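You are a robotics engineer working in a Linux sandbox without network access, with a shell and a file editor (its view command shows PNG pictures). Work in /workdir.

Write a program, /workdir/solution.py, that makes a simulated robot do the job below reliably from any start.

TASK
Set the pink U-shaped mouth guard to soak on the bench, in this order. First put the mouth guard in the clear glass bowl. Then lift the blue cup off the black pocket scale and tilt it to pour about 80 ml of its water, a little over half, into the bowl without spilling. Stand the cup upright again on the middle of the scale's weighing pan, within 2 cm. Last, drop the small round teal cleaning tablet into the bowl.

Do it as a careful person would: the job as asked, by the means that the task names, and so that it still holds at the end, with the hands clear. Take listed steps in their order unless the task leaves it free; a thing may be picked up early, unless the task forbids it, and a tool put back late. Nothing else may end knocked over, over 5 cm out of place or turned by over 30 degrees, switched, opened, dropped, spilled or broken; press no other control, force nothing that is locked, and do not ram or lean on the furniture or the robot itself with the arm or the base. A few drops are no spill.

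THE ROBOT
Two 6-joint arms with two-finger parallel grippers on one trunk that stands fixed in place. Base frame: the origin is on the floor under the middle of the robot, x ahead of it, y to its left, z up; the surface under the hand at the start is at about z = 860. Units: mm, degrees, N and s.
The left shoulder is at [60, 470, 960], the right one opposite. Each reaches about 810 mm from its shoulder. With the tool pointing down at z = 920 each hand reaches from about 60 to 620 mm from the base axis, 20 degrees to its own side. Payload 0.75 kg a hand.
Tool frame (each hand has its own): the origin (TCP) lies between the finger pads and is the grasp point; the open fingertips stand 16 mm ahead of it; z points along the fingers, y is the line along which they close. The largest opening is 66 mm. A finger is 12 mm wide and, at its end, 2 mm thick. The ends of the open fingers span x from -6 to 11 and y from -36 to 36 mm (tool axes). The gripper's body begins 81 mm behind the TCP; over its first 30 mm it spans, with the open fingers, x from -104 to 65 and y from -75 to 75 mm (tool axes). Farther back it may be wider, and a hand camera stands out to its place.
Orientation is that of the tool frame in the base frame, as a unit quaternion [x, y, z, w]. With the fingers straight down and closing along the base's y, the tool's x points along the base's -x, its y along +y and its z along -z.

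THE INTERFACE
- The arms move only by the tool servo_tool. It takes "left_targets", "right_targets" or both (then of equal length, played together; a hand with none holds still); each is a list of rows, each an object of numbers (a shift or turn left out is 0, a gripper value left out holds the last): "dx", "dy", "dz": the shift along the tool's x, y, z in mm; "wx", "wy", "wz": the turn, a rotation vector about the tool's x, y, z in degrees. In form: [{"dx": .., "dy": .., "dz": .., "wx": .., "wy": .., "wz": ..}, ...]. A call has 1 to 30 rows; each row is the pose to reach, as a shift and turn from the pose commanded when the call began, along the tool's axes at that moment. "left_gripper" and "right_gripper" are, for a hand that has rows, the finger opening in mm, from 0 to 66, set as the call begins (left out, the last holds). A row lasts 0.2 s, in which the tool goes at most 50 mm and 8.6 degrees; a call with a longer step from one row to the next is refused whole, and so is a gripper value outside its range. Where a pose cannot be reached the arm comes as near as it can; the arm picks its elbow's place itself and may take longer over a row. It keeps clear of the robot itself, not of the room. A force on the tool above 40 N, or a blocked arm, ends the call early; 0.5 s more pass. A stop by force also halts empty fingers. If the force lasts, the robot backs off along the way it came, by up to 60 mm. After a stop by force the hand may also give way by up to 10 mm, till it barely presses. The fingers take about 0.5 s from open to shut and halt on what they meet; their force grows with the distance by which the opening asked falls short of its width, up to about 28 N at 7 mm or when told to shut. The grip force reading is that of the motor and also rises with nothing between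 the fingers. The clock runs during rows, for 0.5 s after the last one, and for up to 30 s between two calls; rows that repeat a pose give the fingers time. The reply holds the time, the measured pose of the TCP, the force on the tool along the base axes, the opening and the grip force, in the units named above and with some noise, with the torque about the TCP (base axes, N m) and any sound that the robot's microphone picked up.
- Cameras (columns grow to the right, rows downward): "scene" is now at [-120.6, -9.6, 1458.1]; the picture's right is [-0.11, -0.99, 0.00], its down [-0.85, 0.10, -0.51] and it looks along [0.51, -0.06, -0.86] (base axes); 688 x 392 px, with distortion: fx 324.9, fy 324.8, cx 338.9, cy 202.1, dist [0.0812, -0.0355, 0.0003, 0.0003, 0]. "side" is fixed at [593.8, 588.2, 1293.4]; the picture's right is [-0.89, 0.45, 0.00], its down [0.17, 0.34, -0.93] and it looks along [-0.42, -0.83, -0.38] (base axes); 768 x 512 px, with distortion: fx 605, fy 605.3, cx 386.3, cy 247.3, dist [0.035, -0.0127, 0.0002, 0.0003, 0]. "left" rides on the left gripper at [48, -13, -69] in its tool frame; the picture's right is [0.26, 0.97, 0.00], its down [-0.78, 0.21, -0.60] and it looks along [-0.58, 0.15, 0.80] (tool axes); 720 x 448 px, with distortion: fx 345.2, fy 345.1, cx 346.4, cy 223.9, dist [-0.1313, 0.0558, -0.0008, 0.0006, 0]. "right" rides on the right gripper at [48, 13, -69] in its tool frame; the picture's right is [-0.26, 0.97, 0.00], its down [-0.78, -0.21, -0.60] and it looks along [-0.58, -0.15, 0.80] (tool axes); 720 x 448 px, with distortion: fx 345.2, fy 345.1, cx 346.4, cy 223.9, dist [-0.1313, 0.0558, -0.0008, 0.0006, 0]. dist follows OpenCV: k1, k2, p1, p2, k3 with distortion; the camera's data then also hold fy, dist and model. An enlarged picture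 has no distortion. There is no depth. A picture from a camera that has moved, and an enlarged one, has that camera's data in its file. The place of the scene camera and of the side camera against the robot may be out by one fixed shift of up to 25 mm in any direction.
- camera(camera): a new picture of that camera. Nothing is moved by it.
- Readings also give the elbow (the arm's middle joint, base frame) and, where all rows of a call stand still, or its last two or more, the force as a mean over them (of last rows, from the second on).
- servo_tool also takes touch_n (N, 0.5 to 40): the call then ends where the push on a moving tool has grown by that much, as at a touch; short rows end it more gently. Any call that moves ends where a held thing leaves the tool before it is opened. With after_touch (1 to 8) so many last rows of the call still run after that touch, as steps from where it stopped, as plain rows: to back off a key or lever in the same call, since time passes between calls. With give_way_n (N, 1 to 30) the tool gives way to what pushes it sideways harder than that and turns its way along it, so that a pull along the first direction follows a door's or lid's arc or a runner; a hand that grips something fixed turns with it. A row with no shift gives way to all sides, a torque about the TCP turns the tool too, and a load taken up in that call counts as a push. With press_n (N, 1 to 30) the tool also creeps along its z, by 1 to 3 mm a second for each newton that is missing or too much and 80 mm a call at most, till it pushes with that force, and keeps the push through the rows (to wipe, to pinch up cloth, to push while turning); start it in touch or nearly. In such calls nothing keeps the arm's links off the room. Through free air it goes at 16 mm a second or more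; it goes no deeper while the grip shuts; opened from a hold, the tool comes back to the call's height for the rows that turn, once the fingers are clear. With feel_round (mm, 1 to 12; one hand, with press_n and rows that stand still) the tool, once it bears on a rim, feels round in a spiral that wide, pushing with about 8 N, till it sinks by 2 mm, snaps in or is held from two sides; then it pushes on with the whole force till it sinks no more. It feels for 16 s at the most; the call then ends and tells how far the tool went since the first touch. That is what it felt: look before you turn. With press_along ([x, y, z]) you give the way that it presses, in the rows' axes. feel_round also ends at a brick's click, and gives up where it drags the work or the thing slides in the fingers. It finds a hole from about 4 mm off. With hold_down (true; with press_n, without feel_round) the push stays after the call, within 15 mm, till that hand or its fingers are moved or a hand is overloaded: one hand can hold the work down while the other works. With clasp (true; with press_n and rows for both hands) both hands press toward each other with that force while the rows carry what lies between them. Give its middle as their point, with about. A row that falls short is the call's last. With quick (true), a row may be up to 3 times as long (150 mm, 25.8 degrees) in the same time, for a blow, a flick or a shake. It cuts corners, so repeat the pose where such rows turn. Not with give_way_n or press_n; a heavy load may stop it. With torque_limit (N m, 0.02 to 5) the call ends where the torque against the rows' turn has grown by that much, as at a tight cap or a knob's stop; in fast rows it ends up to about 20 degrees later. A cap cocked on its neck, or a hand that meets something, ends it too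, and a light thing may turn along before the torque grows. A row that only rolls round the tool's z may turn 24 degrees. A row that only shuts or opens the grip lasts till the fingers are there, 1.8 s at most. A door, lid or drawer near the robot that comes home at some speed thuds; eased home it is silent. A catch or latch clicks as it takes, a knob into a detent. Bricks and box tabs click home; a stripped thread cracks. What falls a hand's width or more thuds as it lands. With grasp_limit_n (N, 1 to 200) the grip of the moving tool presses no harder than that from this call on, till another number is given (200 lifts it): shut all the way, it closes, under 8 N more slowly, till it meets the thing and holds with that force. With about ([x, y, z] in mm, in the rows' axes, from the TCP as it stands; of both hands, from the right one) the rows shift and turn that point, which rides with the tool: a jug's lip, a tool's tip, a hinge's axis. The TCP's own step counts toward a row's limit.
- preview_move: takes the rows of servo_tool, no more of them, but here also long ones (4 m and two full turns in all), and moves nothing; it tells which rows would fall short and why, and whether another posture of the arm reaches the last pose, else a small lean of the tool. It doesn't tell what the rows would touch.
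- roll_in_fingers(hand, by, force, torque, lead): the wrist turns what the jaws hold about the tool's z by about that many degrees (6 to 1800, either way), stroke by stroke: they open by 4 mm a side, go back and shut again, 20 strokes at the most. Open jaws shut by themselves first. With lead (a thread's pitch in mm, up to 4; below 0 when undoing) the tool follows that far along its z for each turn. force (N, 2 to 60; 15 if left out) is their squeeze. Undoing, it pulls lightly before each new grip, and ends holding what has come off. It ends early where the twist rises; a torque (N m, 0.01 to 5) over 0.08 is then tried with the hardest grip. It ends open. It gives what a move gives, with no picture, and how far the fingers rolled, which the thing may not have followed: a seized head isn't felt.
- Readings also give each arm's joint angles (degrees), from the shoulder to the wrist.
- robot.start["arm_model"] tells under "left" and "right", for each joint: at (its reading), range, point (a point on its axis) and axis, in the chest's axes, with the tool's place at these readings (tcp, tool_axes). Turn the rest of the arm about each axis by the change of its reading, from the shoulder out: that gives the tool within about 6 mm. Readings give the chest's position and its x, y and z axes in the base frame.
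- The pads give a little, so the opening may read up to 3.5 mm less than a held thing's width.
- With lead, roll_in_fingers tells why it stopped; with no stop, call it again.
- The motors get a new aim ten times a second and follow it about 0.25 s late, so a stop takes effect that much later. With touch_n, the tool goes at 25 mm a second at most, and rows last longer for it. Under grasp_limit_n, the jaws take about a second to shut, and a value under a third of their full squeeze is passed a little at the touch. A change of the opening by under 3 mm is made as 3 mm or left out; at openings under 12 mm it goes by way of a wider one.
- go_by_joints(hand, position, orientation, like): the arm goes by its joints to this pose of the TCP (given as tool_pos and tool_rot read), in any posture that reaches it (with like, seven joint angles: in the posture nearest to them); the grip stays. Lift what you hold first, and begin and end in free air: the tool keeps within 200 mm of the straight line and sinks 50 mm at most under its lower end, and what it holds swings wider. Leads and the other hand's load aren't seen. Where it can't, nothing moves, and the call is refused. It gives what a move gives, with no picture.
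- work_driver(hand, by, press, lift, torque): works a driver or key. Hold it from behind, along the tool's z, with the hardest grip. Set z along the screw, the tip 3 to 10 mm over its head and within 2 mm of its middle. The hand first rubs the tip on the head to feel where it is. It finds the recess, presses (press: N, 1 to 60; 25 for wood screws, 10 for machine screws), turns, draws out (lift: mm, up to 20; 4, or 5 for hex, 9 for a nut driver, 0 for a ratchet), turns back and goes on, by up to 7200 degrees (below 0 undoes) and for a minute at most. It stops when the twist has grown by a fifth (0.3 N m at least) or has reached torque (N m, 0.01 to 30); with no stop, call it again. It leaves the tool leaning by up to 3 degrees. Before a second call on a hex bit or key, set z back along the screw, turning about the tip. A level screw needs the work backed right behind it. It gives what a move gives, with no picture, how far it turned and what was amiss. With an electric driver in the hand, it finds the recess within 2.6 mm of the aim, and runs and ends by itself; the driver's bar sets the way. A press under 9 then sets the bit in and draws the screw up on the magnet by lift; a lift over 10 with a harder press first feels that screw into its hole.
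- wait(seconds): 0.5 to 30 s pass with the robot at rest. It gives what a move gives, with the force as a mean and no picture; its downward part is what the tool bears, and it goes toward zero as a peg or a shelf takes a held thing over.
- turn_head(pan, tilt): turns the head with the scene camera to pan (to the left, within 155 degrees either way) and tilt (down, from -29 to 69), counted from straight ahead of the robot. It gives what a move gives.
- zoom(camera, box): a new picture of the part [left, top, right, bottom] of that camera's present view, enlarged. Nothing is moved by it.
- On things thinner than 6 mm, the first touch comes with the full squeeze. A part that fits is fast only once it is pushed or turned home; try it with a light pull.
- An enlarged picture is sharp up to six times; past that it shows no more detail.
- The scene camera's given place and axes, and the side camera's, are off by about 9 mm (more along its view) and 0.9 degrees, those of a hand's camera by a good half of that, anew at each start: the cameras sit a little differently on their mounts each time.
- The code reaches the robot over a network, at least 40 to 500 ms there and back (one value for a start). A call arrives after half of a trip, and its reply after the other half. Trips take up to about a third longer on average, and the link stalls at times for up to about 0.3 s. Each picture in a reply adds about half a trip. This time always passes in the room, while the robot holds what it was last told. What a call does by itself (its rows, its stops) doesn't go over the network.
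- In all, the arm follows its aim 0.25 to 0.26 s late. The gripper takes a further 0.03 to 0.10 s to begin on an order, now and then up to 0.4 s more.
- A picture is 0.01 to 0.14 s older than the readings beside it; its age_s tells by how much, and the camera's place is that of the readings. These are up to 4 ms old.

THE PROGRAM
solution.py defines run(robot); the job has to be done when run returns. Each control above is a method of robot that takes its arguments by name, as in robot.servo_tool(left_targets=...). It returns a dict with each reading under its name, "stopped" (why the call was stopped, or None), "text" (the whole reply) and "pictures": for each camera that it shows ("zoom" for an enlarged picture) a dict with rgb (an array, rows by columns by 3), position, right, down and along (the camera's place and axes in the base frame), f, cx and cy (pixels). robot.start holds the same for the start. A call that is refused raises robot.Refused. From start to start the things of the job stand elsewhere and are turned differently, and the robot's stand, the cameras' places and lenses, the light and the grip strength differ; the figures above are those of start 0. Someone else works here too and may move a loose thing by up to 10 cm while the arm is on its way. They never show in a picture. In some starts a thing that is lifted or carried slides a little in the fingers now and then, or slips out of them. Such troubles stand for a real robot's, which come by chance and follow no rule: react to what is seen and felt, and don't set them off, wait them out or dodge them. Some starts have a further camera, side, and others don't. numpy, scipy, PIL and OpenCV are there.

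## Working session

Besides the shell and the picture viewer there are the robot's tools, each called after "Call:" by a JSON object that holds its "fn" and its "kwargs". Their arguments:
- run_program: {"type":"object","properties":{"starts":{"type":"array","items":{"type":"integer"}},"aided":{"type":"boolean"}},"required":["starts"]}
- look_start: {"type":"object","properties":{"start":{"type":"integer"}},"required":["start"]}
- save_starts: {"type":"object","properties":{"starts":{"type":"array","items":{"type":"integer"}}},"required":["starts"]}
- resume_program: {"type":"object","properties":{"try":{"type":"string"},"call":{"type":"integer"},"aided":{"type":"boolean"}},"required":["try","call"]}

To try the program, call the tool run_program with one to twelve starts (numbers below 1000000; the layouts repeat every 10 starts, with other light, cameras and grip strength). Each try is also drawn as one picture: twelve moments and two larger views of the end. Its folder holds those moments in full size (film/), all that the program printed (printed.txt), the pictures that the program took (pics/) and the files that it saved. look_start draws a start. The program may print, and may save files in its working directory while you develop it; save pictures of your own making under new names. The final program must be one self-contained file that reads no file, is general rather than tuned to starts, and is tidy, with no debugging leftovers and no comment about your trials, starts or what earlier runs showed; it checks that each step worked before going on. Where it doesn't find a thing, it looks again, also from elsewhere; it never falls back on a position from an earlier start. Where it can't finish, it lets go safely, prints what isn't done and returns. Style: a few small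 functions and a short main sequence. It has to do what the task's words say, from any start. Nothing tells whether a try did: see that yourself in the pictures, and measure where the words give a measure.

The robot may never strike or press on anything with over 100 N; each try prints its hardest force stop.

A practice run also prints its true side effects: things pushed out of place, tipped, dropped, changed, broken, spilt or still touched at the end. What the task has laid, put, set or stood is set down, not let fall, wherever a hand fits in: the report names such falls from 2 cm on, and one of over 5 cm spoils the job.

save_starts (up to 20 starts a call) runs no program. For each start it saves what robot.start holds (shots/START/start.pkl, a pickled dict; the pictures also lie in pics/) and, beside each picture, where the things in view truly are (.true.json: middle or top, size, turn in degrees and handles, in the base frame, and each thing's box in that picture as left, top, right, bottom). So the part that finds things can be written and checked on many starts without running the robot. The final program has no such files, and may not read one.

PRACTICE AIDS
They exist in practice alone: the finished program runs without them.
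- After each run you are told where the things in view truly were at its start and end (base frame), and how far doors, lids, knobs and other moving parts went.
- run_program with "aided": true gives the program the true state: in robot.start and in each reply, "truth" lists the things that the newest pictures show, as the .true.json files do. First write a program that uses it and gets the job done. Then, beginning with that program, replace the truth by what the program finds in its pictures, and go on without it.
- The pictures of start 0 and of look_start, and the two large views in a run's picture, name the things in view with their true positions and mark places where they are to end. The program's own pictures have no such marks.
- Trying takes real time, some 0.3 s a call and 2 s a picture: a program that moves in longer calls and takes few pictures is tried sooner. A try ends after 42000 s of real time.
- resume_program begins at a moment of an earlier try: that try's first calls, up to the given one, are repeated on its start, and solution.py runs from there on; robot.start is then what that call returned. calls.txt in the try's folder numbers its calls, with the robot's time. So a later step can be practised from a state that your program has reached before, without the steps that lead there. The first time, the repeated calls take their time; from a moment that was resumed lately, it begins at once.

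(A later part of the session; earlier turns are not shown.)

```bash
cd /workdir; cat mk.sh; cat dev/main.py
```

```text
#!/bin/bash
# mk.sh [final] : build solution.py
cd /workdir; python3 - "$@" <<'P'
import sys
s=open('dev/main.py').read().replace('@@FIGURES@@',open('dev/figures.txt').read())
if sys.argv[1:]!=['final']: s+=open('dev/wrap.py').read()+''.join('\n'+a for a in sys.argv[1:])+'\n'
open('solution.py','w').write(s)
P
python3 -c "import solution"
"""Sets a mouth guard to soak: guard into the bowl, 80 ml from the cup, cup back on the scale, tablet into the bowl.

The head camera finds the things and reads the scale; the hand cameras guide the last part of each reach.
Units are mm, degrees and grams, in the base frame.
"""
from collections import namedtuple
from contextlib import suppress
from itertools import product

import cv2
import numpy as np
from scipy.spatial.transform import Rotation

UP, LEVEL = np.array([0.0, 0.0, 1.0]), np.eye(3)
BENCH, PAN = 860.0, 879.0
WORK_AREA = np.array([400.0, -40.0, BENCH])
HAND, REACH = 200.0, 590.0       # from the wrist to the TCP, and at most from the shoulder to the wrist
TIPS = 16.0                      # how far the fingertips stand ahead of the TCP
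THIN, THICK = (5, 24), (45, 70)  # openings that hold the mouth guard or the tablet, and the cup
SIDE_PITCH = 35                  # how far the hand points down while it holds the cup upright
SEAT = np.array([18, 0, 25])     # the TCP from the cup's foot: behind the pads the cup cannot squeeze out ahead
CUP_SQUEEZE = 16                 # about the newtons at which the cup's taper alone bears its weight
WATER, LEAST_WATER = 80, 66      # grams to pour, and the least that counts as that
LIGHTEST_CUP = 40                # a scale that shows less does not bear the cup

# The tilt at which the cup runs down to a given weight, and the pour row by row, counted from that tilt.
TILT_BY_WEIGHT = (62, 72, 85, 99, 115, 127, 155, 180, 202, 236), (87, 82, 78, 74.5, 71, 68.5, 62.5, 57, 52, 42)
POUR = np.array([-23, -18, -13, -8, -4, 0, 0, 0, 0, -8, -16, -23])

# A flat thing: its hue against the bench (log red/green + j log blue/green), its size (width, length and
# the root of its area), how far the log of each of these may be off, and the height of its middle.
Patch = namedtuple("Patch", "name hue size leeway z")
GUARD = Patch("the mouth guard", 0.30 + 0.10j, (39, 57, 33), (0.35, 0.24, 0.35), BENCH + 5)
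HUNG_GUARD = Patch("the mouth guard", 0.30 + 0.10j, (22, 52, 28), (0.95, 0.4, 0.45), BENCH + 52)
TABLET = Patch("the tablet", -0.65 + 0.04j, (19, 21, 19), (0.95, 0.4, 0.5), BENCH + 4)
DISPLAY = Patch("the scale's display", -0.13 + 0j, (21, 50, 31), (0.35, 0.35, 0.35), PAN - 2)

# How dark the display's figures 0 to 9 and its "g" are, in 8 rows of 6 cells.
FIGURES = """@@FIGURES@@""".split()


class Trouble(Exception):
    """A step did not go as it should."""


def check(condition, complaint):
    if not condition:
        raise Trouble(complaint)


# ---------------------------------------------------------------- geometry

def turn(vector):
    return Rotation.from_rotvec(vector, degrees=True).as_matrix()


def unit(v):
    return v / np.linalg.norm(v, axis=-1, keepdims=True)


def apart(a, b):
    return np.linalg.norm((a - b)[..., :2], axis=-1)


def grid(*spans):
    """All shifts within the (half width, step) of each axis."""
    return np.stack(np.meshgrid(*[np.arange(-half, half + 0.1, step) for half, step in spans]), -1).reshape(-1, 3)


def rings(*radii_and_heights):
    angles = np.linspace(0, 2 * np.pi, 48, endpoint=False)
    return np.array([[r * np.cos(a), r * np.sin(a), z] for r, z in radii_and_heights for a in angles])


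CUP, BOWL = rings((30, 0), (36, 95)), rings((39.5, 4), (48.5, 14), (58, 51))


# ---------------------------------------------------------------- pictures

class View:
    """A picture with its camera: maps between pixels and the base frame."""

    def __init__(self, picture):
        self.rgb = picture["rgb"].astype(np.float32)
        self.size = np.array(self.rgb.shape[1::-1])
        self.place = np.array(picture["position"], float)
        self.axes = Rotation.from_matrix(np.column_stack([picture[k] for k in ("right", "down", "along")])).as_matrix()
        self.f = np.array([picture["f"], picture.get("fy", picture["f"])])
        self.middle = np.array([picture["cx"], picture["cy"]])
        self.dist = np.array(picture.get("dist", np.zeros(5)), float)

    def pixels(self, points):
        local = (points - self.place) @ self.axes
        xy = local[..., :2] / np.maximum(local[..., 2:], 1.0)
        r2 = np.minimum((xy ** 2).sum(-1, keepdims=True), 2.0)
        k1, k2, p1, p2, _ = self.dist
        skew = 2 * xy * (xy @ [p2, p1])[..., None] + r2 * [p2, p1]
        return (xy * (1 + k1 * r2 + k2 * r2 ** 2) + skew) * self.f + self.middle

    def points(self, pixels, z):
        xy = cv2.undistortPoints(((pixels - self.middle) / self.f)[:, None], np.eye(3), self.dist)[:, 0]
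        rays = np.column_stack([xy, np.ones(len(xy))]) @ self.axes.T
        return self.place + rays * (z - self.place[2]) / np.minimum(rays[:, 2:], -0.05)

    def per_mm(self, place):
        return self.f[0] / np.linalg.norm(place - self.place)

    def shades(self):
        """The hue and the log brightness of each pixel, both counted from the bench's. Glare has no hue."""
        rgb = cv2.GaussianBlur(self.rgb, (0, 0), 0.8)
        red, green, blue = np.log(rgb + 8).transpose(2, 0, 1)
        unclipped = rgb.max(2) < 250
        bench = unclipped & (green >= np.median(green))
        red, blue, green = (image - np.median(image[bench]) for image in (red - green, blue - green, green))
        return (red + 1j * blue) * (unclipped | (green < 0)), green


def sample(image, pixels):
    return cv2.remap(image, np.float32(pixels), None, cv2.INTER_LINEAR, borderValue=np.nan)


def coloured(view, patch):
    hue, light = view.shades()
    likeness = hue / patch.hue
    return (likeness.real - abs(likeness.imag) > 0.45) & (abs(likeness) < 2) & (light > -1.6)


def find_patches(view, patch, near, reach, rise=0.0):
    """The points of each thing within reach of a place whose colour and size fit, the likeliest first."""
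    _, labels, stats, middles = cv2.connectedComponentsWithStats(np.uint8(coloured(view, patch)))
    found = []
    for label in 1 + np.flatnonzero(stats[1:, cv2.CC_STAT_AREA] > 30):
        points = view.points(np.argwhere(labels == label)[:, ::-1], patch.z + rise)
        pixel = np.diff(view.points(middles[label] + [[1, 0], [0, 0], [0, 1]], patch.z + rise), axis=0)
        size = *sorted(cv2.minAreaRect(np.float32(points[:, :2]))[1]), (len(points) * abs(np.cross(*pixel)[2])) ** 0.5
        misfit, way = max(abs(np.log(np.divide(size, patch.size) + 1e-6)) / patch.leeway), apart(points.mean(0), near)
        if misfit < 1 and way < reach:
            found.append((misfit + (way / reach) ** 2, points))
    return [points for _, points in sorted(found, key=lambda item: item[0])]


def find_patch(view, patch, near, reach, rise=0.0):
    found = find_patches(view, patch, near, reach, rise)
    check(found, patch.name + " is not to be seen")
    return found[0]


def outline(view, body, R, t):
    """The edges (pairs of body points) that bound a convex body in the picture."""
    local = (body @ R.T + t - view.place) @ view.axes
    hull = cv2.convexHull(np.float32(local[:, :2] / np.maximum(local[:, 2:], 1.0)), returnPoints=False)[:, 0]
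    return np.stack([body[hull], body[np.roll(hull, -1)]], 1)


def spread(view, edges, R, t, count):
    """Body points spread evenly along the edges, with their pixels and outward normals."""
    along = edges[:, 1] - edges[:, 0]
    ends = np.cumsum(np.linalg.norm(along, axis=1))
    way = (np.arange(count) + 0.5) * ends[-1] / count
    i = np.searchsorted(ends, way)
    points = edges[i, 1] - unit(along[i]) * (ends[i] - way)[:, None]
    pixels = view.pixels(points @ R.T + t)
    tangents = unit(view.pixels((points + 0.1 * unit(along[i])) @ R.T + t) - pixels + 1e-9)
    return points, pixels, tangents[:, ::-1] * [1, -1]


def search(view, image, body, R, t, shifts, gap):
    """Of the shifted places of a body, the one where the image falls off all along its outline."""
    points, _, normals = spread(view, outline(view, body, R, t), R, t, 60)
    across = normals * gap * view.per_mm(t)
    image = cv2.GaussianBlur(image, (5, 5), 0)
    scores = []
    for part in np.array_split(shifts, len(shifts) // 20000 + 1):
        pixels = view.pixels(points @ R.T + t + part[:, None])
        fall = sample(image, pixels - across) - sample(image, pixels + across)
        scores.extend(np.nansum(np.clip(fall, -1, 1), axis=1))
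    return t + shifts[np.argmax(scores)]


def fit(view, image, edges_at, R, t, reaches, slack, least):
    """Moves a body till its edges lie where the image falls off. Gives its pose and the share of edge that fits."""
    image, slack, x = cv2.GaussianBlur(image, (7, 7), 1.2), np.array(slack, float), np.zeros(6)
    for reach in np.array(reaches) * view.per_mm(t):
        now = turn(x[:3]) @ R, t + x[3:]
        points, pixels, normals = spread(view, edges_at(*now), *now, 240)
        steps = np.arange(-np.ceil(max(reach, 3)), np.ceil(max(reach, 3)) + 0.1, 0.5)
        profiles = sample(image, pixels[:, None] + steps[:, None] * normals[:, None])
        fall = np.nan_to_num(-np.gradient(profiles, 0.5, axis=1))
        k = np.clip((fall * (1 - 0.4 * (steps / steps[-1]) ** 2)).argmax(1), 1, len(steps) - 2)
        a, b, c = (fall[np.arange(len(k)), k + j] for j in (-1, 0, 1))
        found = pixels + normals * (steps[k] + 0.25 * np.clip((a - c) / (a - 2 * b + c - 1e-9), -2, 2))[:, None]

        def misses(x):
            moved = view.pixels(points @ (turn(x[:3]) @ R).T + t + x[3:])
            return ((moved - found) * normals).sum(1) * (b > least)

        soft = max(0.5, 0.2 * reach)
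        for _ in range(5):
            miss = misses(x)
            slopes = np.column_stack([(misses(x + d) - miss) / 0.01 for d in 0.01 * np.eye(6)])
            weights = 0.25 / (soft ** 2 + miss ** 2) / (1 + (miss / (3 * soft)) ** 2)
            x = x - np.linalg.solve(slopes.T * weights @ slopes + np.diag(slack ** -2),
                                    slopes.T @ (weights * miss) + x / slack ** 2)
    return turn(x[:3]) @ R, t + x[3:], np.mean((b > least) & (abs(misses(x)) < 1.5))


def fit_cup(view, R, t, reach, rise):
    blueness = (view.rgb[..., 2] - view.rgb[..., 0]) / 40
    t = search(view, blueness, CUP, R, t, grid((reach, 3), (reach, 3), (rise, 4)), 3)
    return fit(view, blueness, lambda *pose: outline(view, CUP, *pose), R, t,
               (8, 5, 3, 2, 1), (3, 3, 3, 20, 20, 0.3 + rise), 0.035)


def see_cup(view, R, t, reach, rise, least=0.25):
    """The cup's axes and the middle of its foot, within reach sideways and within rise up or down."""
    R, t, share = fit_cup(view, R, t, reach, rise)
    check(share > least, "the cup is not to be seen")
    return R, t


def see_bowl(view, near, reach, rise=0, least=0.4):
    """The middle of the bowl's foot. Glass shows as a little bluer and darker than the bench behind it."""
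    hue, light = view.shades()
    glass = np.float32((hue.imag - hue.real - 0.15 * light) / 0.025)
    glass[(abs(hue) > 0.12) | (light < -1.1)] = np.nan
    t = search(view, glass, BOWL, LEVEL, near, grid((reach, 4), (reach, 4), (0, 1)), 4)
    t = search(view, glass, BOWL, LEVEL, t, grid((16, 2), (16, 2), (rise, 4)), 2.5)
    _, t, share = fit(view, glass, lambda *pose: outline(view, BOWL, *pose), LEVEL, t,
                      (4, 3, 2, 1.5), [0.2 + rise / 8] * 3 + [15, 15, 0.3 + rise], 0.13)
    check(share > least, "the bowl is not to be seen")
    return t


def display_pose(points):
    """The middle of the scale's display, and the ways to its right and to its top, scaled to its seen length."""
    middle, sides, angle = cv2.minAreaRect(np.float32(points[:, :2]))
    right = turn(UP * (angle if sides[0] > sides[1] else angle + 90))[:, 0]
    right = right * -np.sign(right[1]) * max(sides) / DISPLAY.size[1]
    return np.array([*middle, DISPLAY.z]), right, np.cross(UP, right)


def figure_at(view, middle, right, top):
    """The 8 by 6 cells of the figure that stands at this place of the display."""
    across, down = np.meshgrid(np.linspace(-4.4, 4.4, 24), np.linspace(-6.5, 6.5, 32))
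    ink = -sample(view.rgb.mean(2), view.pixels(middle + across[..., None] * right - down[..., None] * top))
    cells = cv2.resize(ink, (6, 8), interpolation=cv2.INTER_AREA).ravel()
    return unit(cells - cells.mean())


def read_display(view, middle, right, top):
    """The grams that the scale shows; its text is centred."""
    figures = np.array([list(map(int, cells)) for cells in FIGURES], float)
    figures = unit(figures - figures.mean(1, keepdims=True))
    for count in (3, 2, 1):
        places = middle + np.outer(9.1 * np.r_[:count, count + 0.56] - 4.55 * count - 2.85, right) + 1.6 * top
        matches = np.array([[figures @ figure_at(view, place + shift, right, top) for place in places]
                            for shift in grid((1, 0.5), (1, 0.5), (0, 1))]).max(0)
        if matches[-1, 10] > 0.8 and matches[:-1, :10].max(1).min() > 0.8:
            return int("".join(map(str, matches[:-1, :10].argmax(1))))
    raise Trouble("the scale cannot be read")


def finger_edges(width):
    corners = np.array([[14.2, 15.5, -15.3], [7.7, 2.1, 16.1], [7.7, 0, 16.1], [-2.1, 0, 16.1], [-18.5, 4.5, -30.3]])
    one = (corners + [0, width / 2, 0])[[[1, 0], [3, 2], [4, 3]]]
    return np.concatenate([one, one[:, ::-1] * [1, -1, 1]])


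# ---------------------------------------------------------------- the robot

class Head:
    """The head camera. Its places are true among themselves, but lie a little off from where the arms feel them."""

    def __init__(self, robot):
        self.robot, self.rise, self.pan = robot, 0.0, None

    def face(self, pan):
        if pan != self.pan:
            self.robot.turn_head(pan=pan, tilt=48)
            self.wide, self.pan = View(self.robot.camera(camera="scene")["pictures"]["scene"]), pan

    def look(self, place, radius):
        half = self.wide.per_mm(place) * radius * self.wide.size / self.wide.size[1]
        middle = np.clip(self.wide.pixels(place - self.rise * UP), half, self.wide.size - half)
        box = [*map(float, middle - half), *map(float, middle + half)]
        view = View(self.robot.zoom(camera="scene", box=box)["pictures"]["zoom"])
        view.place[2] += self.rise
        return view

    def survey(self, name, guess, confirm):
        """The first guess from a wide picture that a closer look confirms. The head looks to either side if need be."""
        for pan in (0, -20, 20):
            self.face(pan)
            with suppress(Trouble):
                for near in guess(self.look(WORK_AREA + [0, 9 * pan, 0], 250)):
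                    with suppress(Trouble):
                        return confirm(near)
        raise Trouble(name + " is not to be seen")

    def patch(self, patch, then=lambda view, points: points):
< truncated lines 311-488 >
...[:, 2], pitch, roll, look)
        (arm.steer if look else arm.move)(place, pitch, roll, 20)
        if back:
            bowl = see_bowl(arm.look(), bowl, *((8, 6) if look else (60, 12)), 0.2)
    check(arm.holds(*THIN), "it slipped out of the fingers")
    leeway = arm.axes(bowl) @ [min(90 - pitch, 36) / 4, 0, max(58 - pitch, 0)]     # for the lower finger, at the rim
    for height in (35, 12, 0):
        arm.steer(bowl + aim + leeway + (hang + height) * UP, pitch, step=6)
    arm.grip(arm.width + 8)
    arm.shift(60 * UP, step=8)
    arm.shift(25 * UP - 60 * axes[:, 2])


def front_of(points):
    """The way from a U's open side, the longest edge of its hull, to its bend."""
    hull = points[cv2.convexHull(np.float32(points[:, :2]), returnPoints=False)[:, 0]]
    edges = np.roll(hull, -1, axis=0) - hull
    longest = np.linalg.norm(edges, axis=1).argmax()
    across = np.cross(UP, unit(edges[longest]))
    return across * np.sign(across @ (points.mean(0) - hull[longest]))


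class Job:
    """The steps. Each looks how things stand, says True if it is done, and else has a go at it."""

    def __init__(self, robot):
        self.head, self.left, self.right = Head(robot), Arm(robot, "left", -20), Arm(robot, "right", 0)
        self.full, self.aim, self.hold = None, WATER, None
        self.left.park()
        self.right.park()

    def level_head(self):
        """The cup's size tells how high the head camera truly is."""
        pan, grams = self.head.scale()
        self.head.rise += (PAN if grams > LIGHTEST_CUP else BENCH) - self.head.cup(pan)[2]
        return True

    def pick_up_guard(self, bowl):
        """Takes it by its bend or, if the water has tossed it astride the rim, by its outer leg.

        Gives the roll, reach and aim with which to lay it in the bowl."""
        arm = self.right
        if self.full:
            points = self.head.patch(HUNG_GUARD)
            if apart(points.mean(0), bowl) < 72:
                pinch(arm, HUNG_GUARD, points, lambda _: unit((points.mean(0) - bowl) * [1, 1, 0]), 18, 90)
                return 90, 0, 26 * UP
        ends = -np.sign(pinch(arm, GUARD, self.head.patch(GUARD), front_of, 9) @ arm.rot[:, 1])
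        return -90 * ends, 37 * ends, arm.axes(bowl) @ [12, 0, 10]

    def put_guard_in(self):
        arm, bowl = self.right, self.head.bowl()
        if not arm.holds(*THIN):
            if self.head.sees_in(bowl, GUARD):
                return True
            self.hold = self.pick_up_guard(bowl)
        let_go_in_bowl(arm, bowl, *self.hold)

    def drop_tablet_in(self):
        arm, bowl = self.right, self.head.bowl()
        if not arm.holds(*THIN):
            if self.head.sees_in(bowl, TABLET):
                return True
            pinch(arm, TABLET, self.head.patch(TABLET), lambda points: arm.axes(points.mean(0))[:, 1], 30)
        let_go_in_bowl(arm, bowl, 90, 0, 36 * UP)

    def pour_water(self):
        if self.left.cup:
            return self.left.cup.stand()
        pan, grams = self.head.scale()
        foot, to_pour = self.head.cup(pan), False
        if grams > LIGHTEST_CUP and apart(foot, pan) < 30:
            self.full = self.full or grams
            to_pour = self.full - grams < LEAST_WATER
            if not to_pour and apart(foot, pan) < 15:
                print("Poured %d g; the cup stands %.0f mm off the middle." % (self.full - grams, apart(foot, pan)))
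                return True
        bowl = self.head.bowl()
        cup = HeldCup(self.left, self.head, foot, pan)
        cup.lift()
        if to_pour:
            cup.pour(cup.follow(bowl), grams, self.full - self.aim)
            self.aim += 6       # if that was too little, the same tilt again would add nothing
        cup.stand()


# ---------------------------------------------------------------- the cup

class HeldCup:
    """The cup, gripped from the side, low and deep in the fingers. Places given to it are the head's."""

    def __init__(self, arm, head, foot, pan):
        """Reaches round the cup and grips it, looking anew before each step."""
        self.arm, self.head = arm, head
        frame = arm.axes(foot)
        arm.move(foot + frame @ [-100, 0, 200], grip=66)
        arm.move(foot + frame @ [-110, 0, 135] + arm.aside, SIDE_PITCH + 13, step=20)
        R, t = see_cup(arm.look(), LEVEL, foot, 60, 24)
        arm.steer(t + frame @ [-95, 0, 50], SIDE_PITCH, 12, step=15)
        arm.move(roll=0)       # the wrist's play now lies as it will in the pour
        R, t = see_cup(arm.look(), R, t, 18, 12)
        self.up = R[:, 2] @ arm.axes(arm.pos)
        self.axis = UP @ arm.axes(foot, SIDE_PITCH)
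        for back, rise in ((72, 22), (55, 15), (42, 10), (30, 6)):
            frame = arm.axes(t)
            arm.steer(t + R[:, 2] * (20 + rise) - back * frame[:, 0], *(self.attitude(t, R[:, 2]) if back > 50 else ()))
            R, t = see_cup(arm.look(), R, t, 15, 4 * (back > 50))
        check(abs((t + 20 * R[:, 2] - arm.pos) @ arm.axes(t)[:, 1]) < 4, "the fingers are not in line with the cup")
        for back in (30, 14, 0):
            arm.steer(t + frame @ SEAT - back * frame[:, 0], step=5)
        arm.grip(0, CUP_SQUEEZE)
        arm.cup, self.offset, self.pan, self.stood = self, t - foot, pan + t - foot, R[:, 2]
        self.note(R, t)

    def note(self, R, t):
        """Keeps the cup's axes and foot in the tool frame."""
        self.axes, self.foot = self.arm.rot.T @ R, (t - self.arm.pos) @ self.arm.rot
        self.axis = self.axes[:, 2]

    def attitude(self, place, up):
        """The pitch and roll that set the cup's axis along up."""
        ahead, left, _ = np.degrees((up - self.arm.axes(place, SIDE_PITCH) @ self.axis) @ self.arm.axes(place))
        return SIDE_PITCH + np.clip(ahead, -10, 35), -left / np.cos(np.radians(SIDE_PITCH))

    def foot_now(self):
        return self.arm.pos + self.arm.rot @ self.foot

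    def look(self):
        """Measures how the cup sits in the fingers: near its last seat, or else slid down and swung between them."""
        arm, view, fits = self.arm, self.arm.look(), []
        for slides, swings in ((range(-6, 7, 3), [0]), (range(-6, 76, 3), range(-32, 17, 8))):
            for slide, swing in product(slides, swings):
                rot = arm.rot @ turn([0, swing, 0])
                R, t, share = fit_cup(view, rot @ self.axes, arm.pos + rot @ (self.foot - slide * self.axis), 9, 2)
                fits.append((share - np.linalg.norm(t - self.foot_now()) / 500, R, t))
            merit, R, t = max(fits, key=lambda item: item[0])
            if merit > 0.26:
                break
        check(merit > 0.12, "the cup is not to be seen")
        self.note(R, t)

    def check_grip(self):
        check(self.arm.holds(*THICK), "the cup slipped out of the fingers")
        self.look()
        check(-self.foot @ self.axis < SEAT[2] + 13, "the cup has slid down in the fingers")

    def offset_here(self):
        """The way from where the head sees the cup now to where the arm feels it."""
        R, t = self.arm.rot @ self.axes, self.foot_now()
        middle = t + 48 * R[:, 2]
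        R, t = see_cup(self.head.look(middle - self.offset, 100), R, t - self.offset, 18, 16, 0.5)
        return middle - t - 48 * R[:, 2]

    def lift(self):
        """Lifts the cup and feels whether it comes along: if it slides, its taper pushes the fingers apart."""
        arm, width = self.arm, self.arm.width
        check(arm.holds(*THICK), "the cup is not in the fingers")
        for _ in range(8):
            arm.shift(17 * UP, step=10)
            check(-2.5 < arm.width - width < 1.3, "the cup has slid down in the fingers")
        self.check_grip()

    def roll_for(self, tilt, place, axes):
        """How far a hand at this place, with these axes, has to roll to tilt the cup by so much."""
        rolls = np.arange(0, -140, -0.1)
        cosines = turn(np.outer(rolls, UP)) @ self.axis @ axes.T @ self.arm.axes(place) @ self.up
        return rolls[np.argmax(cosines < np.cos(np.radians(tilt)))]

    def pouring_pose(self, bowl, grams):
        """The place and pitch that bring the lip low over the bowl, a little short of its middle.

        Far out the hand has to lie flatter, and then keeps higher, so that the gripper's body clears the rim."""
        tilt, place, pitch = np.interp(grams, *TILT_BY_WEIGHT), bowl, SIDE_PITCH
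        for _ in range(6):
            axes = self.arm.axes(place, pitch)
            axes = axes @ turn(UP * self.roll_for(tilt, place, axes))
            axis = axes @ self.axis
            lip = axes @ self.foot + 95 * axis + 36 * unit(axis * axis[2] - UP)
            ahead = unit(axis * [1, 1, 0])
            place = bowl - 18 * ahead + 6 * np.cross(UP, ahead) + (77 + 1.5 * max(30 - pitch, 0)) * UP - lip
            pitch = min(self.arm.steepest(place + 10 * UP), SIDE_PITCH)
        return place, pitch

    def carry(self, place):
        self.arm.move(place, SIDE_PITCH, 0, step=15)

    def follow(self, bowl):
        """Waits beside the bowl, where the hand does not hide it from the head. Gives its place now."""
        for _ in range(3):
            self.carry(bowl + self.offset + [-10, 150, 150])
            bowl, before = self.head.bowl_near(bowl, 120), bowl
            if apart(bowl, before) < 15:
                return bowl
        raise Trouble("the bowl does not stay in its place")

    def check_bowl(self, bowl):
        """The hand may hide the bowl now, but the head must not see it elsewhere."""
        seen = bowl
        with suppress(Trouble):
            seen = self.head.bowl_near(bowl, 120, 0.55)
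        check(apart(seen, bowl) < 12, "the bowl was moved")

    def pour(self, bowl, grams, wanted):
        """Pours the cup down to the wanted weight in one even sweep: a trickle would run down its wall."""
        arm = self.arm
        self.check_grip()
        place, pitch = self.pouring_pose(bowl + self.offset, wanted)
        ready = self.roll_for(min(np.interp(grams, *TILT_BY_WEIGHT) - 15, 50), place, arm.axes(place, pitch))
        self.carry(place + 75 * UP)
        self.check_bowl(bowl)
        arm.move(place + 25 * UP, pitch, ready)
        self.check_grip()
        place = self.pouring_pose(bowl + self.offset_here(), wanted)[0]
        arm.steer(place + 38 * UP)       # the arm may sag by so much on a move sideways
        for _ in range(2):
            arm.shift(min(place[2] - arm.pos[2], 0) * UP, step=8)
        self.check_bowl(bowl)
        tilts = np.interp(wanted, *TILT_BY_WEIGHT) + POUR
        rolls = [ready + self.roll_for(tilt, arm.pos, arm.rot) for tilt in tilts]
        arm.play([np.array([*arm.goal[:4], roll]) for roll in (*rolls, ready)])

    def bring_back(self):
        """Brings the cup over the pan, wherever that is now."""
        arm, height = self.arm, self.pan[2] + 115 - self.foot @ self.axis
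        arm.shift(max(height - arm.goal[2], 1) * UP, step=10)
        self.carry(arm.goal[:3])
        self.carry(np.array([*self.pan[:2], height]))
        with suppress(Trouble):
            self.pan = self.head.scale()[0] + self.offset
        with suppress(Trouble):
            self.look()

    def set_down(self):
        """Lowers the cup upright onto the pan, till it is down or the arm begins to press."""
        arm, attitude = self.arm, self.attitude(self.pan, self.stood)
        place = self.pan - arm.axes(self.pan, *attitude) @ self.foot
        arm.move(place + 32 * UP, *attitude, step=10)
        for height in (12, 3, -2, -2, -2):
            if place[2] + height + 3 < arm.pos[2] < arm.goal[2] + 15:
                arm.steer(place + height * UP, step=4)
        arm.shift((arm.pos[2] + 4 - arm.goal[2]) * UP)       # the arm no longer presses, but stays down

    def release(self):
        """Draws the open fingers back, between the pan and the cup's wider part."""
        arm, frame = self.arm, self.arm.axes(self.arm.pos)
        depth, _, height = (arm.pos - self.foot_now()) @ frame
        free = arm.pos - frame @ [max(depth - 15, 0), 0, height - 27]
        arm.grip(66)
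        arm.cup = None
        for back, rise in ((0, 0), (14, 0), (30, 1), (48, 4), (70, 8)):
            arm.steer(free + frame @ [-back, 0, rise], min(arm.goal[3], SIDE_PITCH), step=5)

    def stand(self):
        """Stands the cup on the pan and lets go of it. A hand that has lost the cup only rises off it."""
        arm = self.arm
        if not arm.holds(*THICK):
            arm.grip(min(arm.width + 15, 66))
            arm.cup = None
            return arm.shift(arm.axes(arm.pos) @ [-20, 0, 100], step=10)
        with suppress(Trouble):
            self.look()
        if np.linalg.norm(self.foot_now() - self.pan) > 60:
            self.bring_back()
        if np.linalg.norm(self.foot_now() - self.pan) > 8:
            self.set_down()
        self.release()


# ---------------------------------------------------------------- the sequence

def clear(arm):
    """Takes the hand up and away; a hand that points ahead draws back first."""
    if arm.pos[2] < BENCH + 220 and not arm.cup:
        if arm.pos[2] < BENCH + 120 and arm.goal[3] < SIDE_PITCH + 11:
            arm.shift(arm.axes(arm.pos) @ [-55, 0, 20], step=10)
        arm.move(np.array([*(arm.pos - 30 * arm.axes(arm.pos)[:, 0])[:2], BENCH + 200]), arm.goal[3])
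        arm.park()


def let_go(arm):
    """Puts what the hand still holds back where it was, and clears the hand."""
    if arm.cup:
        arm.cup.stand()
    elif arm.taken and arm.holds(*THIN):
        place, pitch, roll = arm.taken
        arm.move(place + 125 * UP, pitch, roll)
        arm.steer(place + 30 * UP)
        arm.steer(place + 4 * UP, step=4)
        arm.grip(40)
    clear(arm)


def see_through(robot, arms, step, name):
    """Has up to seven goes at a step; after trouble the hands look from elsewhere. Says whether it is done."""
    for go in range(7):
        try:
            for arm in arms:
                clear(arm)
            if step():
                return True
        except (Trouble, robot.Refused) as trouble:
            print("Trouble in %s: %s." % (name, trouble))
            for arm in arms:
                arm.aside = turn(135 * go * UP) @ [20, 0, 0]
    return False


def run(robot):
    job = Job(robot)
    arms = job.left, job.right
    steps = [(job.level_head, "finding the scale"),
             (job.put_guard_in, "putting the mouth guard in the bowl"),
             (job.pour_water, "pouring the water and standing the cup back"),
             (job.put_guard_in, "keeping the mouth guard in the water"),
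             (job.drop_tablet_in, "dropping the tablet in the bowl")]
    for index, (step, name) in enumerate(steps):
        if not see_through(robot, arms, step, name):
            for arm in arms:
                with suppress(Trouble, robot.Refused):
                    let_go(arm)
            print("Not done: " + "; ".join(name for _, name in steps[index:]) + ".")
            return
    print("Done.")
```

```bash
cd /workdir; cat dev/exp_from76.py; cat dev/wrap.py; ls runs/067_start751; cat runs/067_start751/log.txt | cut -c1-260 | head -120
```

```text
def _from76(robot, d):
    import glob, json
    d = '/workdir/runs/' + d
    job, _ = _restore(robot, '/workdir/runs/061_start758/state.pkl'); _S['n'] = 76; _S['last'] = robot.start
    L = lambda n: _pk.load(open(glob.glob(d + '/v%03d_*' % n)[0], 'rb'))
    for a in (job.left, job.right): a.note(robot.start); a.adopt()
    a = job.left; v = L(70); raw = View(dict(json.load(open(sorted(glob.glob(d + '/pics/*_left.json'))[6])), rgb=np.zeros((2, 2, 3))))
    now = View(a.robot.camera(camera='left')['pictures']['left'])
    axes, place = now.axes @ raw.axes.T @ v['view']['axes'], now.place + now.axes @ raw.axes.T @ (v['view']['place'] - raw.place)
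    a.mount = a.rot.T @ axes, a.rot.T @ (place - a.pos)
    job.head.pan = None; job.head.face(0); job.head.rise = L(54)['view']['place'][2] - job.head.wide.place[2]
    c, (R, t), foot = a.cup, v['out'], L(54)['out'][1]
    c.offset, c.pan, c.stood = t - foot, L(54)['args'][1] + t - foot, R[:, 2]; c.up = L(62)['out'][0][:, 2] @ a.axes(a.pos); c.note(R, t); c.width = a.width
    job.full = 195
    return job, L(56)['out']
def run(robot):
    job, bowl = _from76(robot, '061_start751' if robot.start['left_tool_pos'][1] > 170 else '061_start758')
    c = job.left.cup
    try: c.lift(); c.pour(c.follow(bowl), 195, 115); c.stand()
    except Trouble as t: print('first', t)
    print(see_through(robot, (job.left, job.right), job.pour_water, 'pour'))


# ===== development wrapper
import pickle as _pk, sys as _sys, builtins as _bi, traceback as _tb
np.set_printoptions(precision=1, suppress=True, linewidth=220)
_S = dict(log=None, n=0, T={}, time=0)
def _log(*a):
    if _S['log']: _bi.print(*a, file=_S['log'], flush=True)
def print(*a):
    _bi.print(*a); _log('>>', *a)
def _who(d=2):
    f = _sys._getframe(d); out = []
    while f and len(out) < 2:
        if f.f_code.co_name not in ('play', 'move', 'shift', 'steer', 'grip', '_play', 'run', '_call', '<lambda>', 'look', 'w', 'find', 'survey', 'carry', 'confirm', 'see_through'): out.append(f.f_code.co_name)
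        f = f.f_back
    return out[0]
_NAMES = {'mouth guard': 'g', 'cleaning tablet': 't', 'rinse cup': 'c', 'glass blending bowl': 'b', 'pocket scale pan': 'p'}
class _Spy:
    def __init__(s, r): s.r = r; s.start = r.start; s.Refused = r.Refused
    def __getattr__(s, k):
        def _call(**kw):
            r = getattr(s.r, k)(**kw); _S['n'] += 1; _S['last'] = r; _S['time'] = r.get('time', _S['time'])
            if r.get('stopped'): _log('   STOPPED', r['stopped'][:110])
            for l in r['text'].split('\n'):
                if 'out of reach' in l or 'sound' in l or 'hear' in l or 'left the' in l: _log('   TEXT', l[:150])
            for x in r.get('truth') or []:
                n = _NAMES.get(x['name'])
                if n:
                    c = np.array(x.get('centre', x.get('top')), float)
                    if n not in _S['T'] or np.linalg.norm(c - _S['T'][n]) > 2.5: _log('      true', n, c, 'tilt', x.get('tilt', ''), '#%d' % _S['n'])
                    if n not in _S['T'] or np.linalg.norm(c - _S['T'][n]) > 2.5: _S['T'][n] = c
            return r
        return _call
_play0 = Arm.play
def _play(s, poses, grip=None, **o):
    try: _play0(s, poses, grip, **o)
    finally: _log('#%d' % _S['n'], s.side[0], _who(), 'pos', s.pos, 'att', s.goal[3:], 'lag', s.goal[:3] - s.pos, 'w', s.width, 'F', np.array(_S['last'][s.side + '_force']).round())
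Arm.play = _play
_grip0 = Arm.grip
def _grip(s, *a):
    _grip0(s, *a); _log('#%d' % _S['n'], s.side[0], 'grip', a, 'pos', s.pos, 'w', s.width, 'sq', s.squeeze)
Arm.grip = _grip
_sees0 = Head.sees_in
def _sees(s, b, p):
    r = _sees0(s, b, p); _log('  #%d sees_in' % _S['n'], p.name, r); return r
Head.sees_in = _sees
_fit0 = fit
def fit(*a):
    R, t, q = _fit0(*a)
    if _S.get('quiet') is not None: _S['quiet'].append(q); return R, t, q
    _log('  #%d fit' % _S['n'], _who(), t, 'axis', R[:, 2] * 57.3, 'q %.2f' % q); return R, t, q
def _rec(name):
    f = globals()[name]
    def w(view, *a):
        item = dict(view=dict(view.__dict__, rgb=np.uint8(view.rgb)), args=[tuple(x) if isinstance(x, Patch) else x for x in a], out=None)
        try:
            item['out'] = f(view, *a)
            if name == 'find_patches': _log('  #%d patch' % _S['n'], a[0].name[4:10], *[x for o in item['out'] for x in (o.mean(0)[:2], np.sort(cv2.minAreaRect(np.float32(o[:, :2]))[1]))])
            if name == 'read_display': _log('  grams', item['out'])
            return item['out']
        finally:
            if _S['log']: _pk.dump(item, open('v%03d_%s.pkl' % (_S['n'], name), 'wb'))
    globals()[name] = w
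for _n in ('find_patches', 'see_cup', 'see_bowl', 'read_display'): _rec(_n)
_look0 = HeldCup.look
def _look(s):
    _S['quiet'] = []
    try: _look0(s)
    finally:
        q = _S.pop('quiet'); h = -s.foot @ s.axis
        _log('  #%d inhand w %.1f h %.0f d %.0f swing %.0f q %.2f n %d' % (_S['n'], s.arm.width, h, np.linalg.norm(s.foot + h * s.axis), np.degrees(np.arctan2(s.axis[2], -s.axis[0])) + 35, max(q), len(q)))
HeldCup.look = _look
_run0 = run
def run(robot):
    _S['log'] = open('log.txt', 'w')
    try: _run0(_Spy(robot))
    except Exception: _log(_tb.format_exc()); raise
def _strip(o): return {k: (dict(v.__dict__, rgb=np.uint8(v.rgb[:2, :2])) if isinstance(v, View) else v) for k, v in o.__dict__.items() if k not in ('robot', 'arm', 'head', 'cup')}
_job0 = Job.__init__
def _job(s, r): _S['job'] = s; _job0(s, r)
Job.__init__ = _job
_follow0 = HeldCup.follow
def _follow(s, bowl):
    b = _follow0(s, bowl); j = _S['job']
    _pk.dump(dict(n=_S['n'], bowl=b, full=j.full, cup=_strip(s), left=_strip(j.left), right=_strip(j.right), head=_strip(j.head)), open('state.pkl', 'wb')); _log('STATE', _S['n'])
    return b
HeldCup.follow = _follow
def _restore(robot, path):
    _S['log'] = open('log.txt', 'w'); st = _pk.load(open(path, 'rb')); r = _Spy(robot); _S['n'] = st['n']
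    def mk(c, d, **k):
        o = c.__new__(c); o.__dict__.update(d, **k); return o
    head = mk(Head, st['head'], robot=r); head.wide = mk(View, head.wide)
    left, right = mk(Arm, st['left'], robot=r, cup=None, aside=np.zeros(3)), mk(Arm, st['right'], robot=r, cup=None, aside=np.zeros(3))
    left.cup = mk(HeldCup, st['cup'], arm=left, head=head)
    _S["job"] = mk(Job, {}, head=head, left=left, right=right, full=st['full'], aim=WATER, hold=None); return _S["job"], st["bowl"]
calls.txt
film
film.png
log.txt
pics
printed.txt
solution.py
v099_find_patches.pkl
v100_find_patches.pkl
v100_read_display.pkl
v102_see_cup.pkl
v103_see_cup.pkl
v107_see_cup.pkl
v108_see_cup.pkl
v112_see_cup.pkl
v115_find_patches.pkl
v116_find_patches.pkl
v116_read_display.pkl
v118_see_cup.pkl
v119_see_cup.pkl
v123_see_cup.pkl
v124_see_cup.pkl
v128_see_cup.pkl
v131_find_patches.pkl
v132_find_patches.pkl
v132_read_display.pkl
v134_see_cup.pkl
v135_see_cup.pkl
v139_see_cup.pkl
v140_see_cup.pkl
v144_see_cup.pkl
v145_see_cup.pkl
v148_find_patches.pkl
v149_find_patches.pkl
v149_read_display.pkl
v151_see_cup.pkl
v155_see_cup.pkl
v156_see_cup.pkl
v160_see_cup.pkl
v163_find_patches.pkl
v164_find_patches.pkl
v164_read_display.pkl
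v166_see_cup.pkl
v170_see_cup.pkl
v171_see_cup.pkl
v175_see_cup.pkl
v176_see_cup.pkl
v179_find_patches.pkl
v180_find_patches.pkl
v180_read_display.pkl
v182_see_cup.pkl
v186_see_cup.pkl
v187_see_cup.pkl
v191_see_cup.pkl
      true g [500.  74. 870.] tilt 0 #77
      true b [491.  72. 885.] tilt 0 #77
      true c [482. 214. 927.] tilt 0 #77
      true p [478. 217. 879.] tilt  #77
      true t [ 492. -259.  864.] tilt 0 #77
#81 l lift pos [494.3 199.7 906.8] att [34.1 -1.5] lag [ 0.8  0.  17.1] w 56.4 F [ 0.  1. -8.]
      true c [482. 214. 940.] tilt 2 #82
#82 l lift pos [493.5 200.  918.9] att [34.1 -1.5] lag [ 1.6 -0.3 22. ] w 56.4 F [  1.   2. -10.]
      true c [482. 213. 956.] tilt 2 #83
#83 l lift pos [493.4 199.1 935.1] att [34.1 -1.5] lag [ 1.7  0.6 22.8] w 56.4 F [  1.   0. -11.]
      true c [483. 213. 933.] tilt 15 #84
#84 l lift pos [494.3 199.2 953.5] att [34.1 -1.5] lag [ 0.8  0.5 21.4] w 60.2 F [ 4. -1. -8.]
>> first the cup has slid down in the fingers
  #86 inhand w 60.2 h 59 d 17 swing -23 q 0.51 n 201
      true c [473. 218. 960.] tilt 4 #87
#87 l set_down pos [487.6 202.6 972. ] att [56.5 -4. ] lag [ 1.4 -0.7  2.4] w 60.2 F [-15.   8.  -6.]
      true c [477. 215. 947.] tilt 4 #88
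#88 l set_down pos [491.7 199.8 959.1] att [56.5 -4. ] lag [-1.3  1.4 -2.3] w 60.2 F [ 3. -1.  4.]
      true c [474. 216. 934.] tilt 4 #89
#89 l set_down pos [489.2 200.6 946.2] att [56.5 -4. ] lag [-1.5  2.7 -3.1] w 60.2 F [ 3. -0.  5.]
      true c [474. 216. 928.] tilt 4 #90
#90 l set_down pos [488.3 201.  940.7] att [56.5 -4. ] lag [-0.8  3.6 -3.4] w 60.2 F [ 4. -2.  8.]
#91 l set_down pos [487.9 202.  940.1] att [56.5 -4. ] lag [-0.4  2.6  4.6] w 60.2 F [-3.  1. -0.]
      true c [472. 218. 927.] tilt 0 #92
#93 l grip (66,) pos [487.7 202.2 940. ] w 65.9 sq 0.0
#94 l release pos [495.6 194.1 948. ] att [35. -4.] lag [ -7.9  10.3 -35.4] w 65.9 F [ 3. -3. 25.]
   STOPPED stopped in row 6 (left hand): the force on the tool passed its limit at 54 N (the readings are from after the 
      true c [471. 225. 930.] tilt 9 #95
#95 l release pos [496.7 203.2 950.8] att [28.4 -2. ] lag [0. 0. 0.] w 65.9 F [-6.  4. -1.]
>> Trouble in pour: the left arm was held up.
      true c [460. 244. 930.] tilt 5 #96
#96 l clear pos [463.1 243.1 959. ] att [28.4 -2. ] lag [-0.7  3.1 11.8] w 65.9 F [14. -6. -8.]
      true c [ 440.  265. 1016.] tilt 8 #97
#97 l clear pos [ 441.3  264.7 1044. ] att [28.4 -2. ] lag [ 2.3  1.2 16. ] w 65.9 F [  0.  -2. -11.]
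      true c [ 288.  469. 1116.] tilt 4 #98
#98 l park pos [ 295.9  467.5 1148.5] att [90.  0.] lag [4.2 2.5 1.5] w 65.9 F [ -9.  -1. -13.]
  #99 patch scale' [422.9 221.1] [24.6 53.4]
  #100 patch scale' [422.6 220.6] [21.9 51.1]
  grams 0
  #102 fit fit_cup [430.5 187.8 847.5] axis [-0.3 -2.  57.3] q 0.14
  #102 fit fit_cup [655.5 111.7 879. ] axis [ 0.1 -3.9 57.2] q 0.30
  #103 fit fit_cup [692.5 117.5 843.2] axis [-0.5 -3.5 57.2] q 0.32
  #107 fit fit_cup [486.2 175.8 842.8] axis [-0.  -0.3 57.3] q 0.07
  #107 fit fit_cup [647.3 111.2 879. ] axis [ 0.5 -3.4 57.2] q 0.27
  #108 fit fit_cup [692.  121.1 837.4] axis [ 0.5 -3.1 57.2] q 0.33
  #112 fit fit_cup [492.3 188.8 852. ] axis [  0.  -11.1  56.2] q 0.21
  #112 fit fit_cup [534.  318.8 879. ] axis [ 0.3 -1.  57.3] q 0.19
>> Trouble in pour: the cup is not to be seen.
  #115 patch scale' [423.  220.8] [24.4 53. ]
  #116 patch scale' [422.7 220.5] [21.9 51.3]
  grams 0
  #118 fit fit_cup [430.9 187.7 846.1] axis [-0.3 -1.5 57.3] q 0.14
  #118 fit fit_cup [655.7 111.8 879. ] axis [ 0.1 -3.8 57.2] q 0.30
  #119 fit fit_cup [689.  116.9 845.1] axis [ 0.6 -3.4 57.2] q 0.32
  #123 fit fit_cup [494.7 256.8 894.6] axis [ 0.5 -0.5 57.3] q 0.05
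  #123 fit fit_cup [645.8 111.  879. ] axis [ 0.2 -3.5 57.2] q 0.28
  #124 fit fit_cup [694.3 121.6 836. ] axis [-0.3 -3.3 57.2] q 0.31
  #128 fit fit_cup [495.6 189.5 848.8] axis [ -0.1 -11.1  56.2] q 0.20
  #128 fit fit_cup [534.1 318.5 879. ] axis [ 0.1 -0.8 57.3] q 0.17
>> Trouble in pour: the cup is not to be seen.
  #131 patch scale' [422.8 220.9] [24.3 53.2]
  #132 patch scale' [422.7 220.5] [21.8 51.4]
  grams 0
  #134 fit fit_cup [436.2 189.4 842. ] axis [-0.8 -1.3 57.3] q 0.15
  #134 fit fit_cup [655.5 111.6 879. ] axis [ 0.1 -3.8 57.2] q 0.30
  #135 fit fit_cup [690.6 117.2 844.2] axis [ 0.3 -3.3 57.2] q 0.32
  #139 fit fit_cup [485.4 177.6 843.6] axis [ 0.5 -2.1 57.3] q 0.06
  #139 fit fit_cup [646.3 111.2 879. ] axis [-0.4 -3.7 57.2] q 0.30
  #140 fit fit_cup [694.6 121.7 835.3] axis [ 0.9 -3.  57.2] q 0.31
  #144 fit fit_cup [495.6 189.7 848.5] axis [ -0.1 -11.1  56.2] q 0.22
  #144 fit fit_cup [662.3 112.3 879. ] axis [-0.6 -4.5 57.1] q 0.37
  #145 fit fit_cup [695.3 115.7 846.3] axis [ 0.  -3.9 57.2] q 0.36
>> Trouble in pour: the cup is not to be seen.
  #148 patch scale' [422.9 221.2] [24.7 53.5]
  #149 patch scale' [422.7 220.5] [21.7 51.3]
  grams 0
  #151 fit fit_cup [428.8 187.6 847.9] axis [ 0.4 -1.9 57.3] q 0.14
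  #151 fit fit_cup [527. 309. 879.] axis [-0.2  0.  57.3] q 0.20
  #155 fit fit_cup [477.5 174.6 852.2] axis [ 0.4 -1.8 57.3] q 0.08
  #155 fit fit_cup [646.7 111.2 879. ] axis [-0.2 -3.6 57.2] q 0.30
  #156 fit fit_cup [694.8 121.8 835.6] axis [ 0.1 -3.2 57.2] q 0.30
  #160 fit fit_cup [495.3 189.6 848.9] axis [ -0.2 -11.2  56.2] q 0.21
  #160 fit fit_cup [537.  352.5 879. ] axis [-0.9  0.4 57.3] q 0.20
>> Trouble in pour: the cup is not to be seen.
  #163 patch scale' [422.7 221. ] [24.4 53.9]
  #164 patch scale' [422.6 220.5] [21.8 51.4]
  grams 0
  #166 fit fit_cup [447.  171.6 833.1] axis [ 0.7 -0.8 57.3] q 0.08
  #166 fit fit_cup [526.3 309.6 879. ] axis [ 1.2 -0.8 57.3] q 0.22
  #170 fit fit_cup [480.7 176.7 849.1] axis [ 0.6 -2.6 57.2] q 0.07
  #170 fit fit_cup [646.7 111.2 879. ] axis [ 0.2 -3.5 57.2] q 0.27
  #171 fit fit_cup [692.4 121.1 837. ] axis [ 0.3 -3.2 57.2] q 0.31
  #175 fit fit_cup [495.1 189.6 849.2] axis [ -0.3 -11.2  56.2] q 0.21
  #175 fit fit_cup [662.9 112.5 879. ] axis [ 0.3 -4.4 57.1] q 0.36
  #176 fit fit_cup [697.1 115.8 845.9] axis [-1.  -3.9 57.2] q 0.34
>> Trouble in pour: the cup is not to be seen.
  #179 patch scale' [422.6 221.3] [24.3 53.8]
  #180 patch scale' [422.7 220.5] [21.9 51.4]
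  grams 0
  #182 fit fit_cup [431.6 188.  846.8] axis [-0.6 -1.9 57.3] q 0.15
  #182 fit fit_cup [527.  309.6 879. ] axis [-0.4  0.1 57.3] q 0.20
  #186 fit fit_cup [478.  173.7 851.4] axis [ 0.5 -0.8 57.3] q 0.07
  #186 fit fit_cup [649.6 111.9 879. ] axis [ 0.4 -3.5 57.2] q 0.30
  #187 fit fit_cup [692.6 121.2 836.4] axis [ 0.7 -3.1 57.2] q 0.29
  #191 fit fit_cup [495.7 189.7 848.4] axis [ -0.1 -11.1  56.2] q 0.22
  #191 fit fit_cup [536.8 352.7 879. ] axis [-0.7  0.2 57.3] q 0.18
>> Trouble in pour: the cup is not to be seen.
>> False
```

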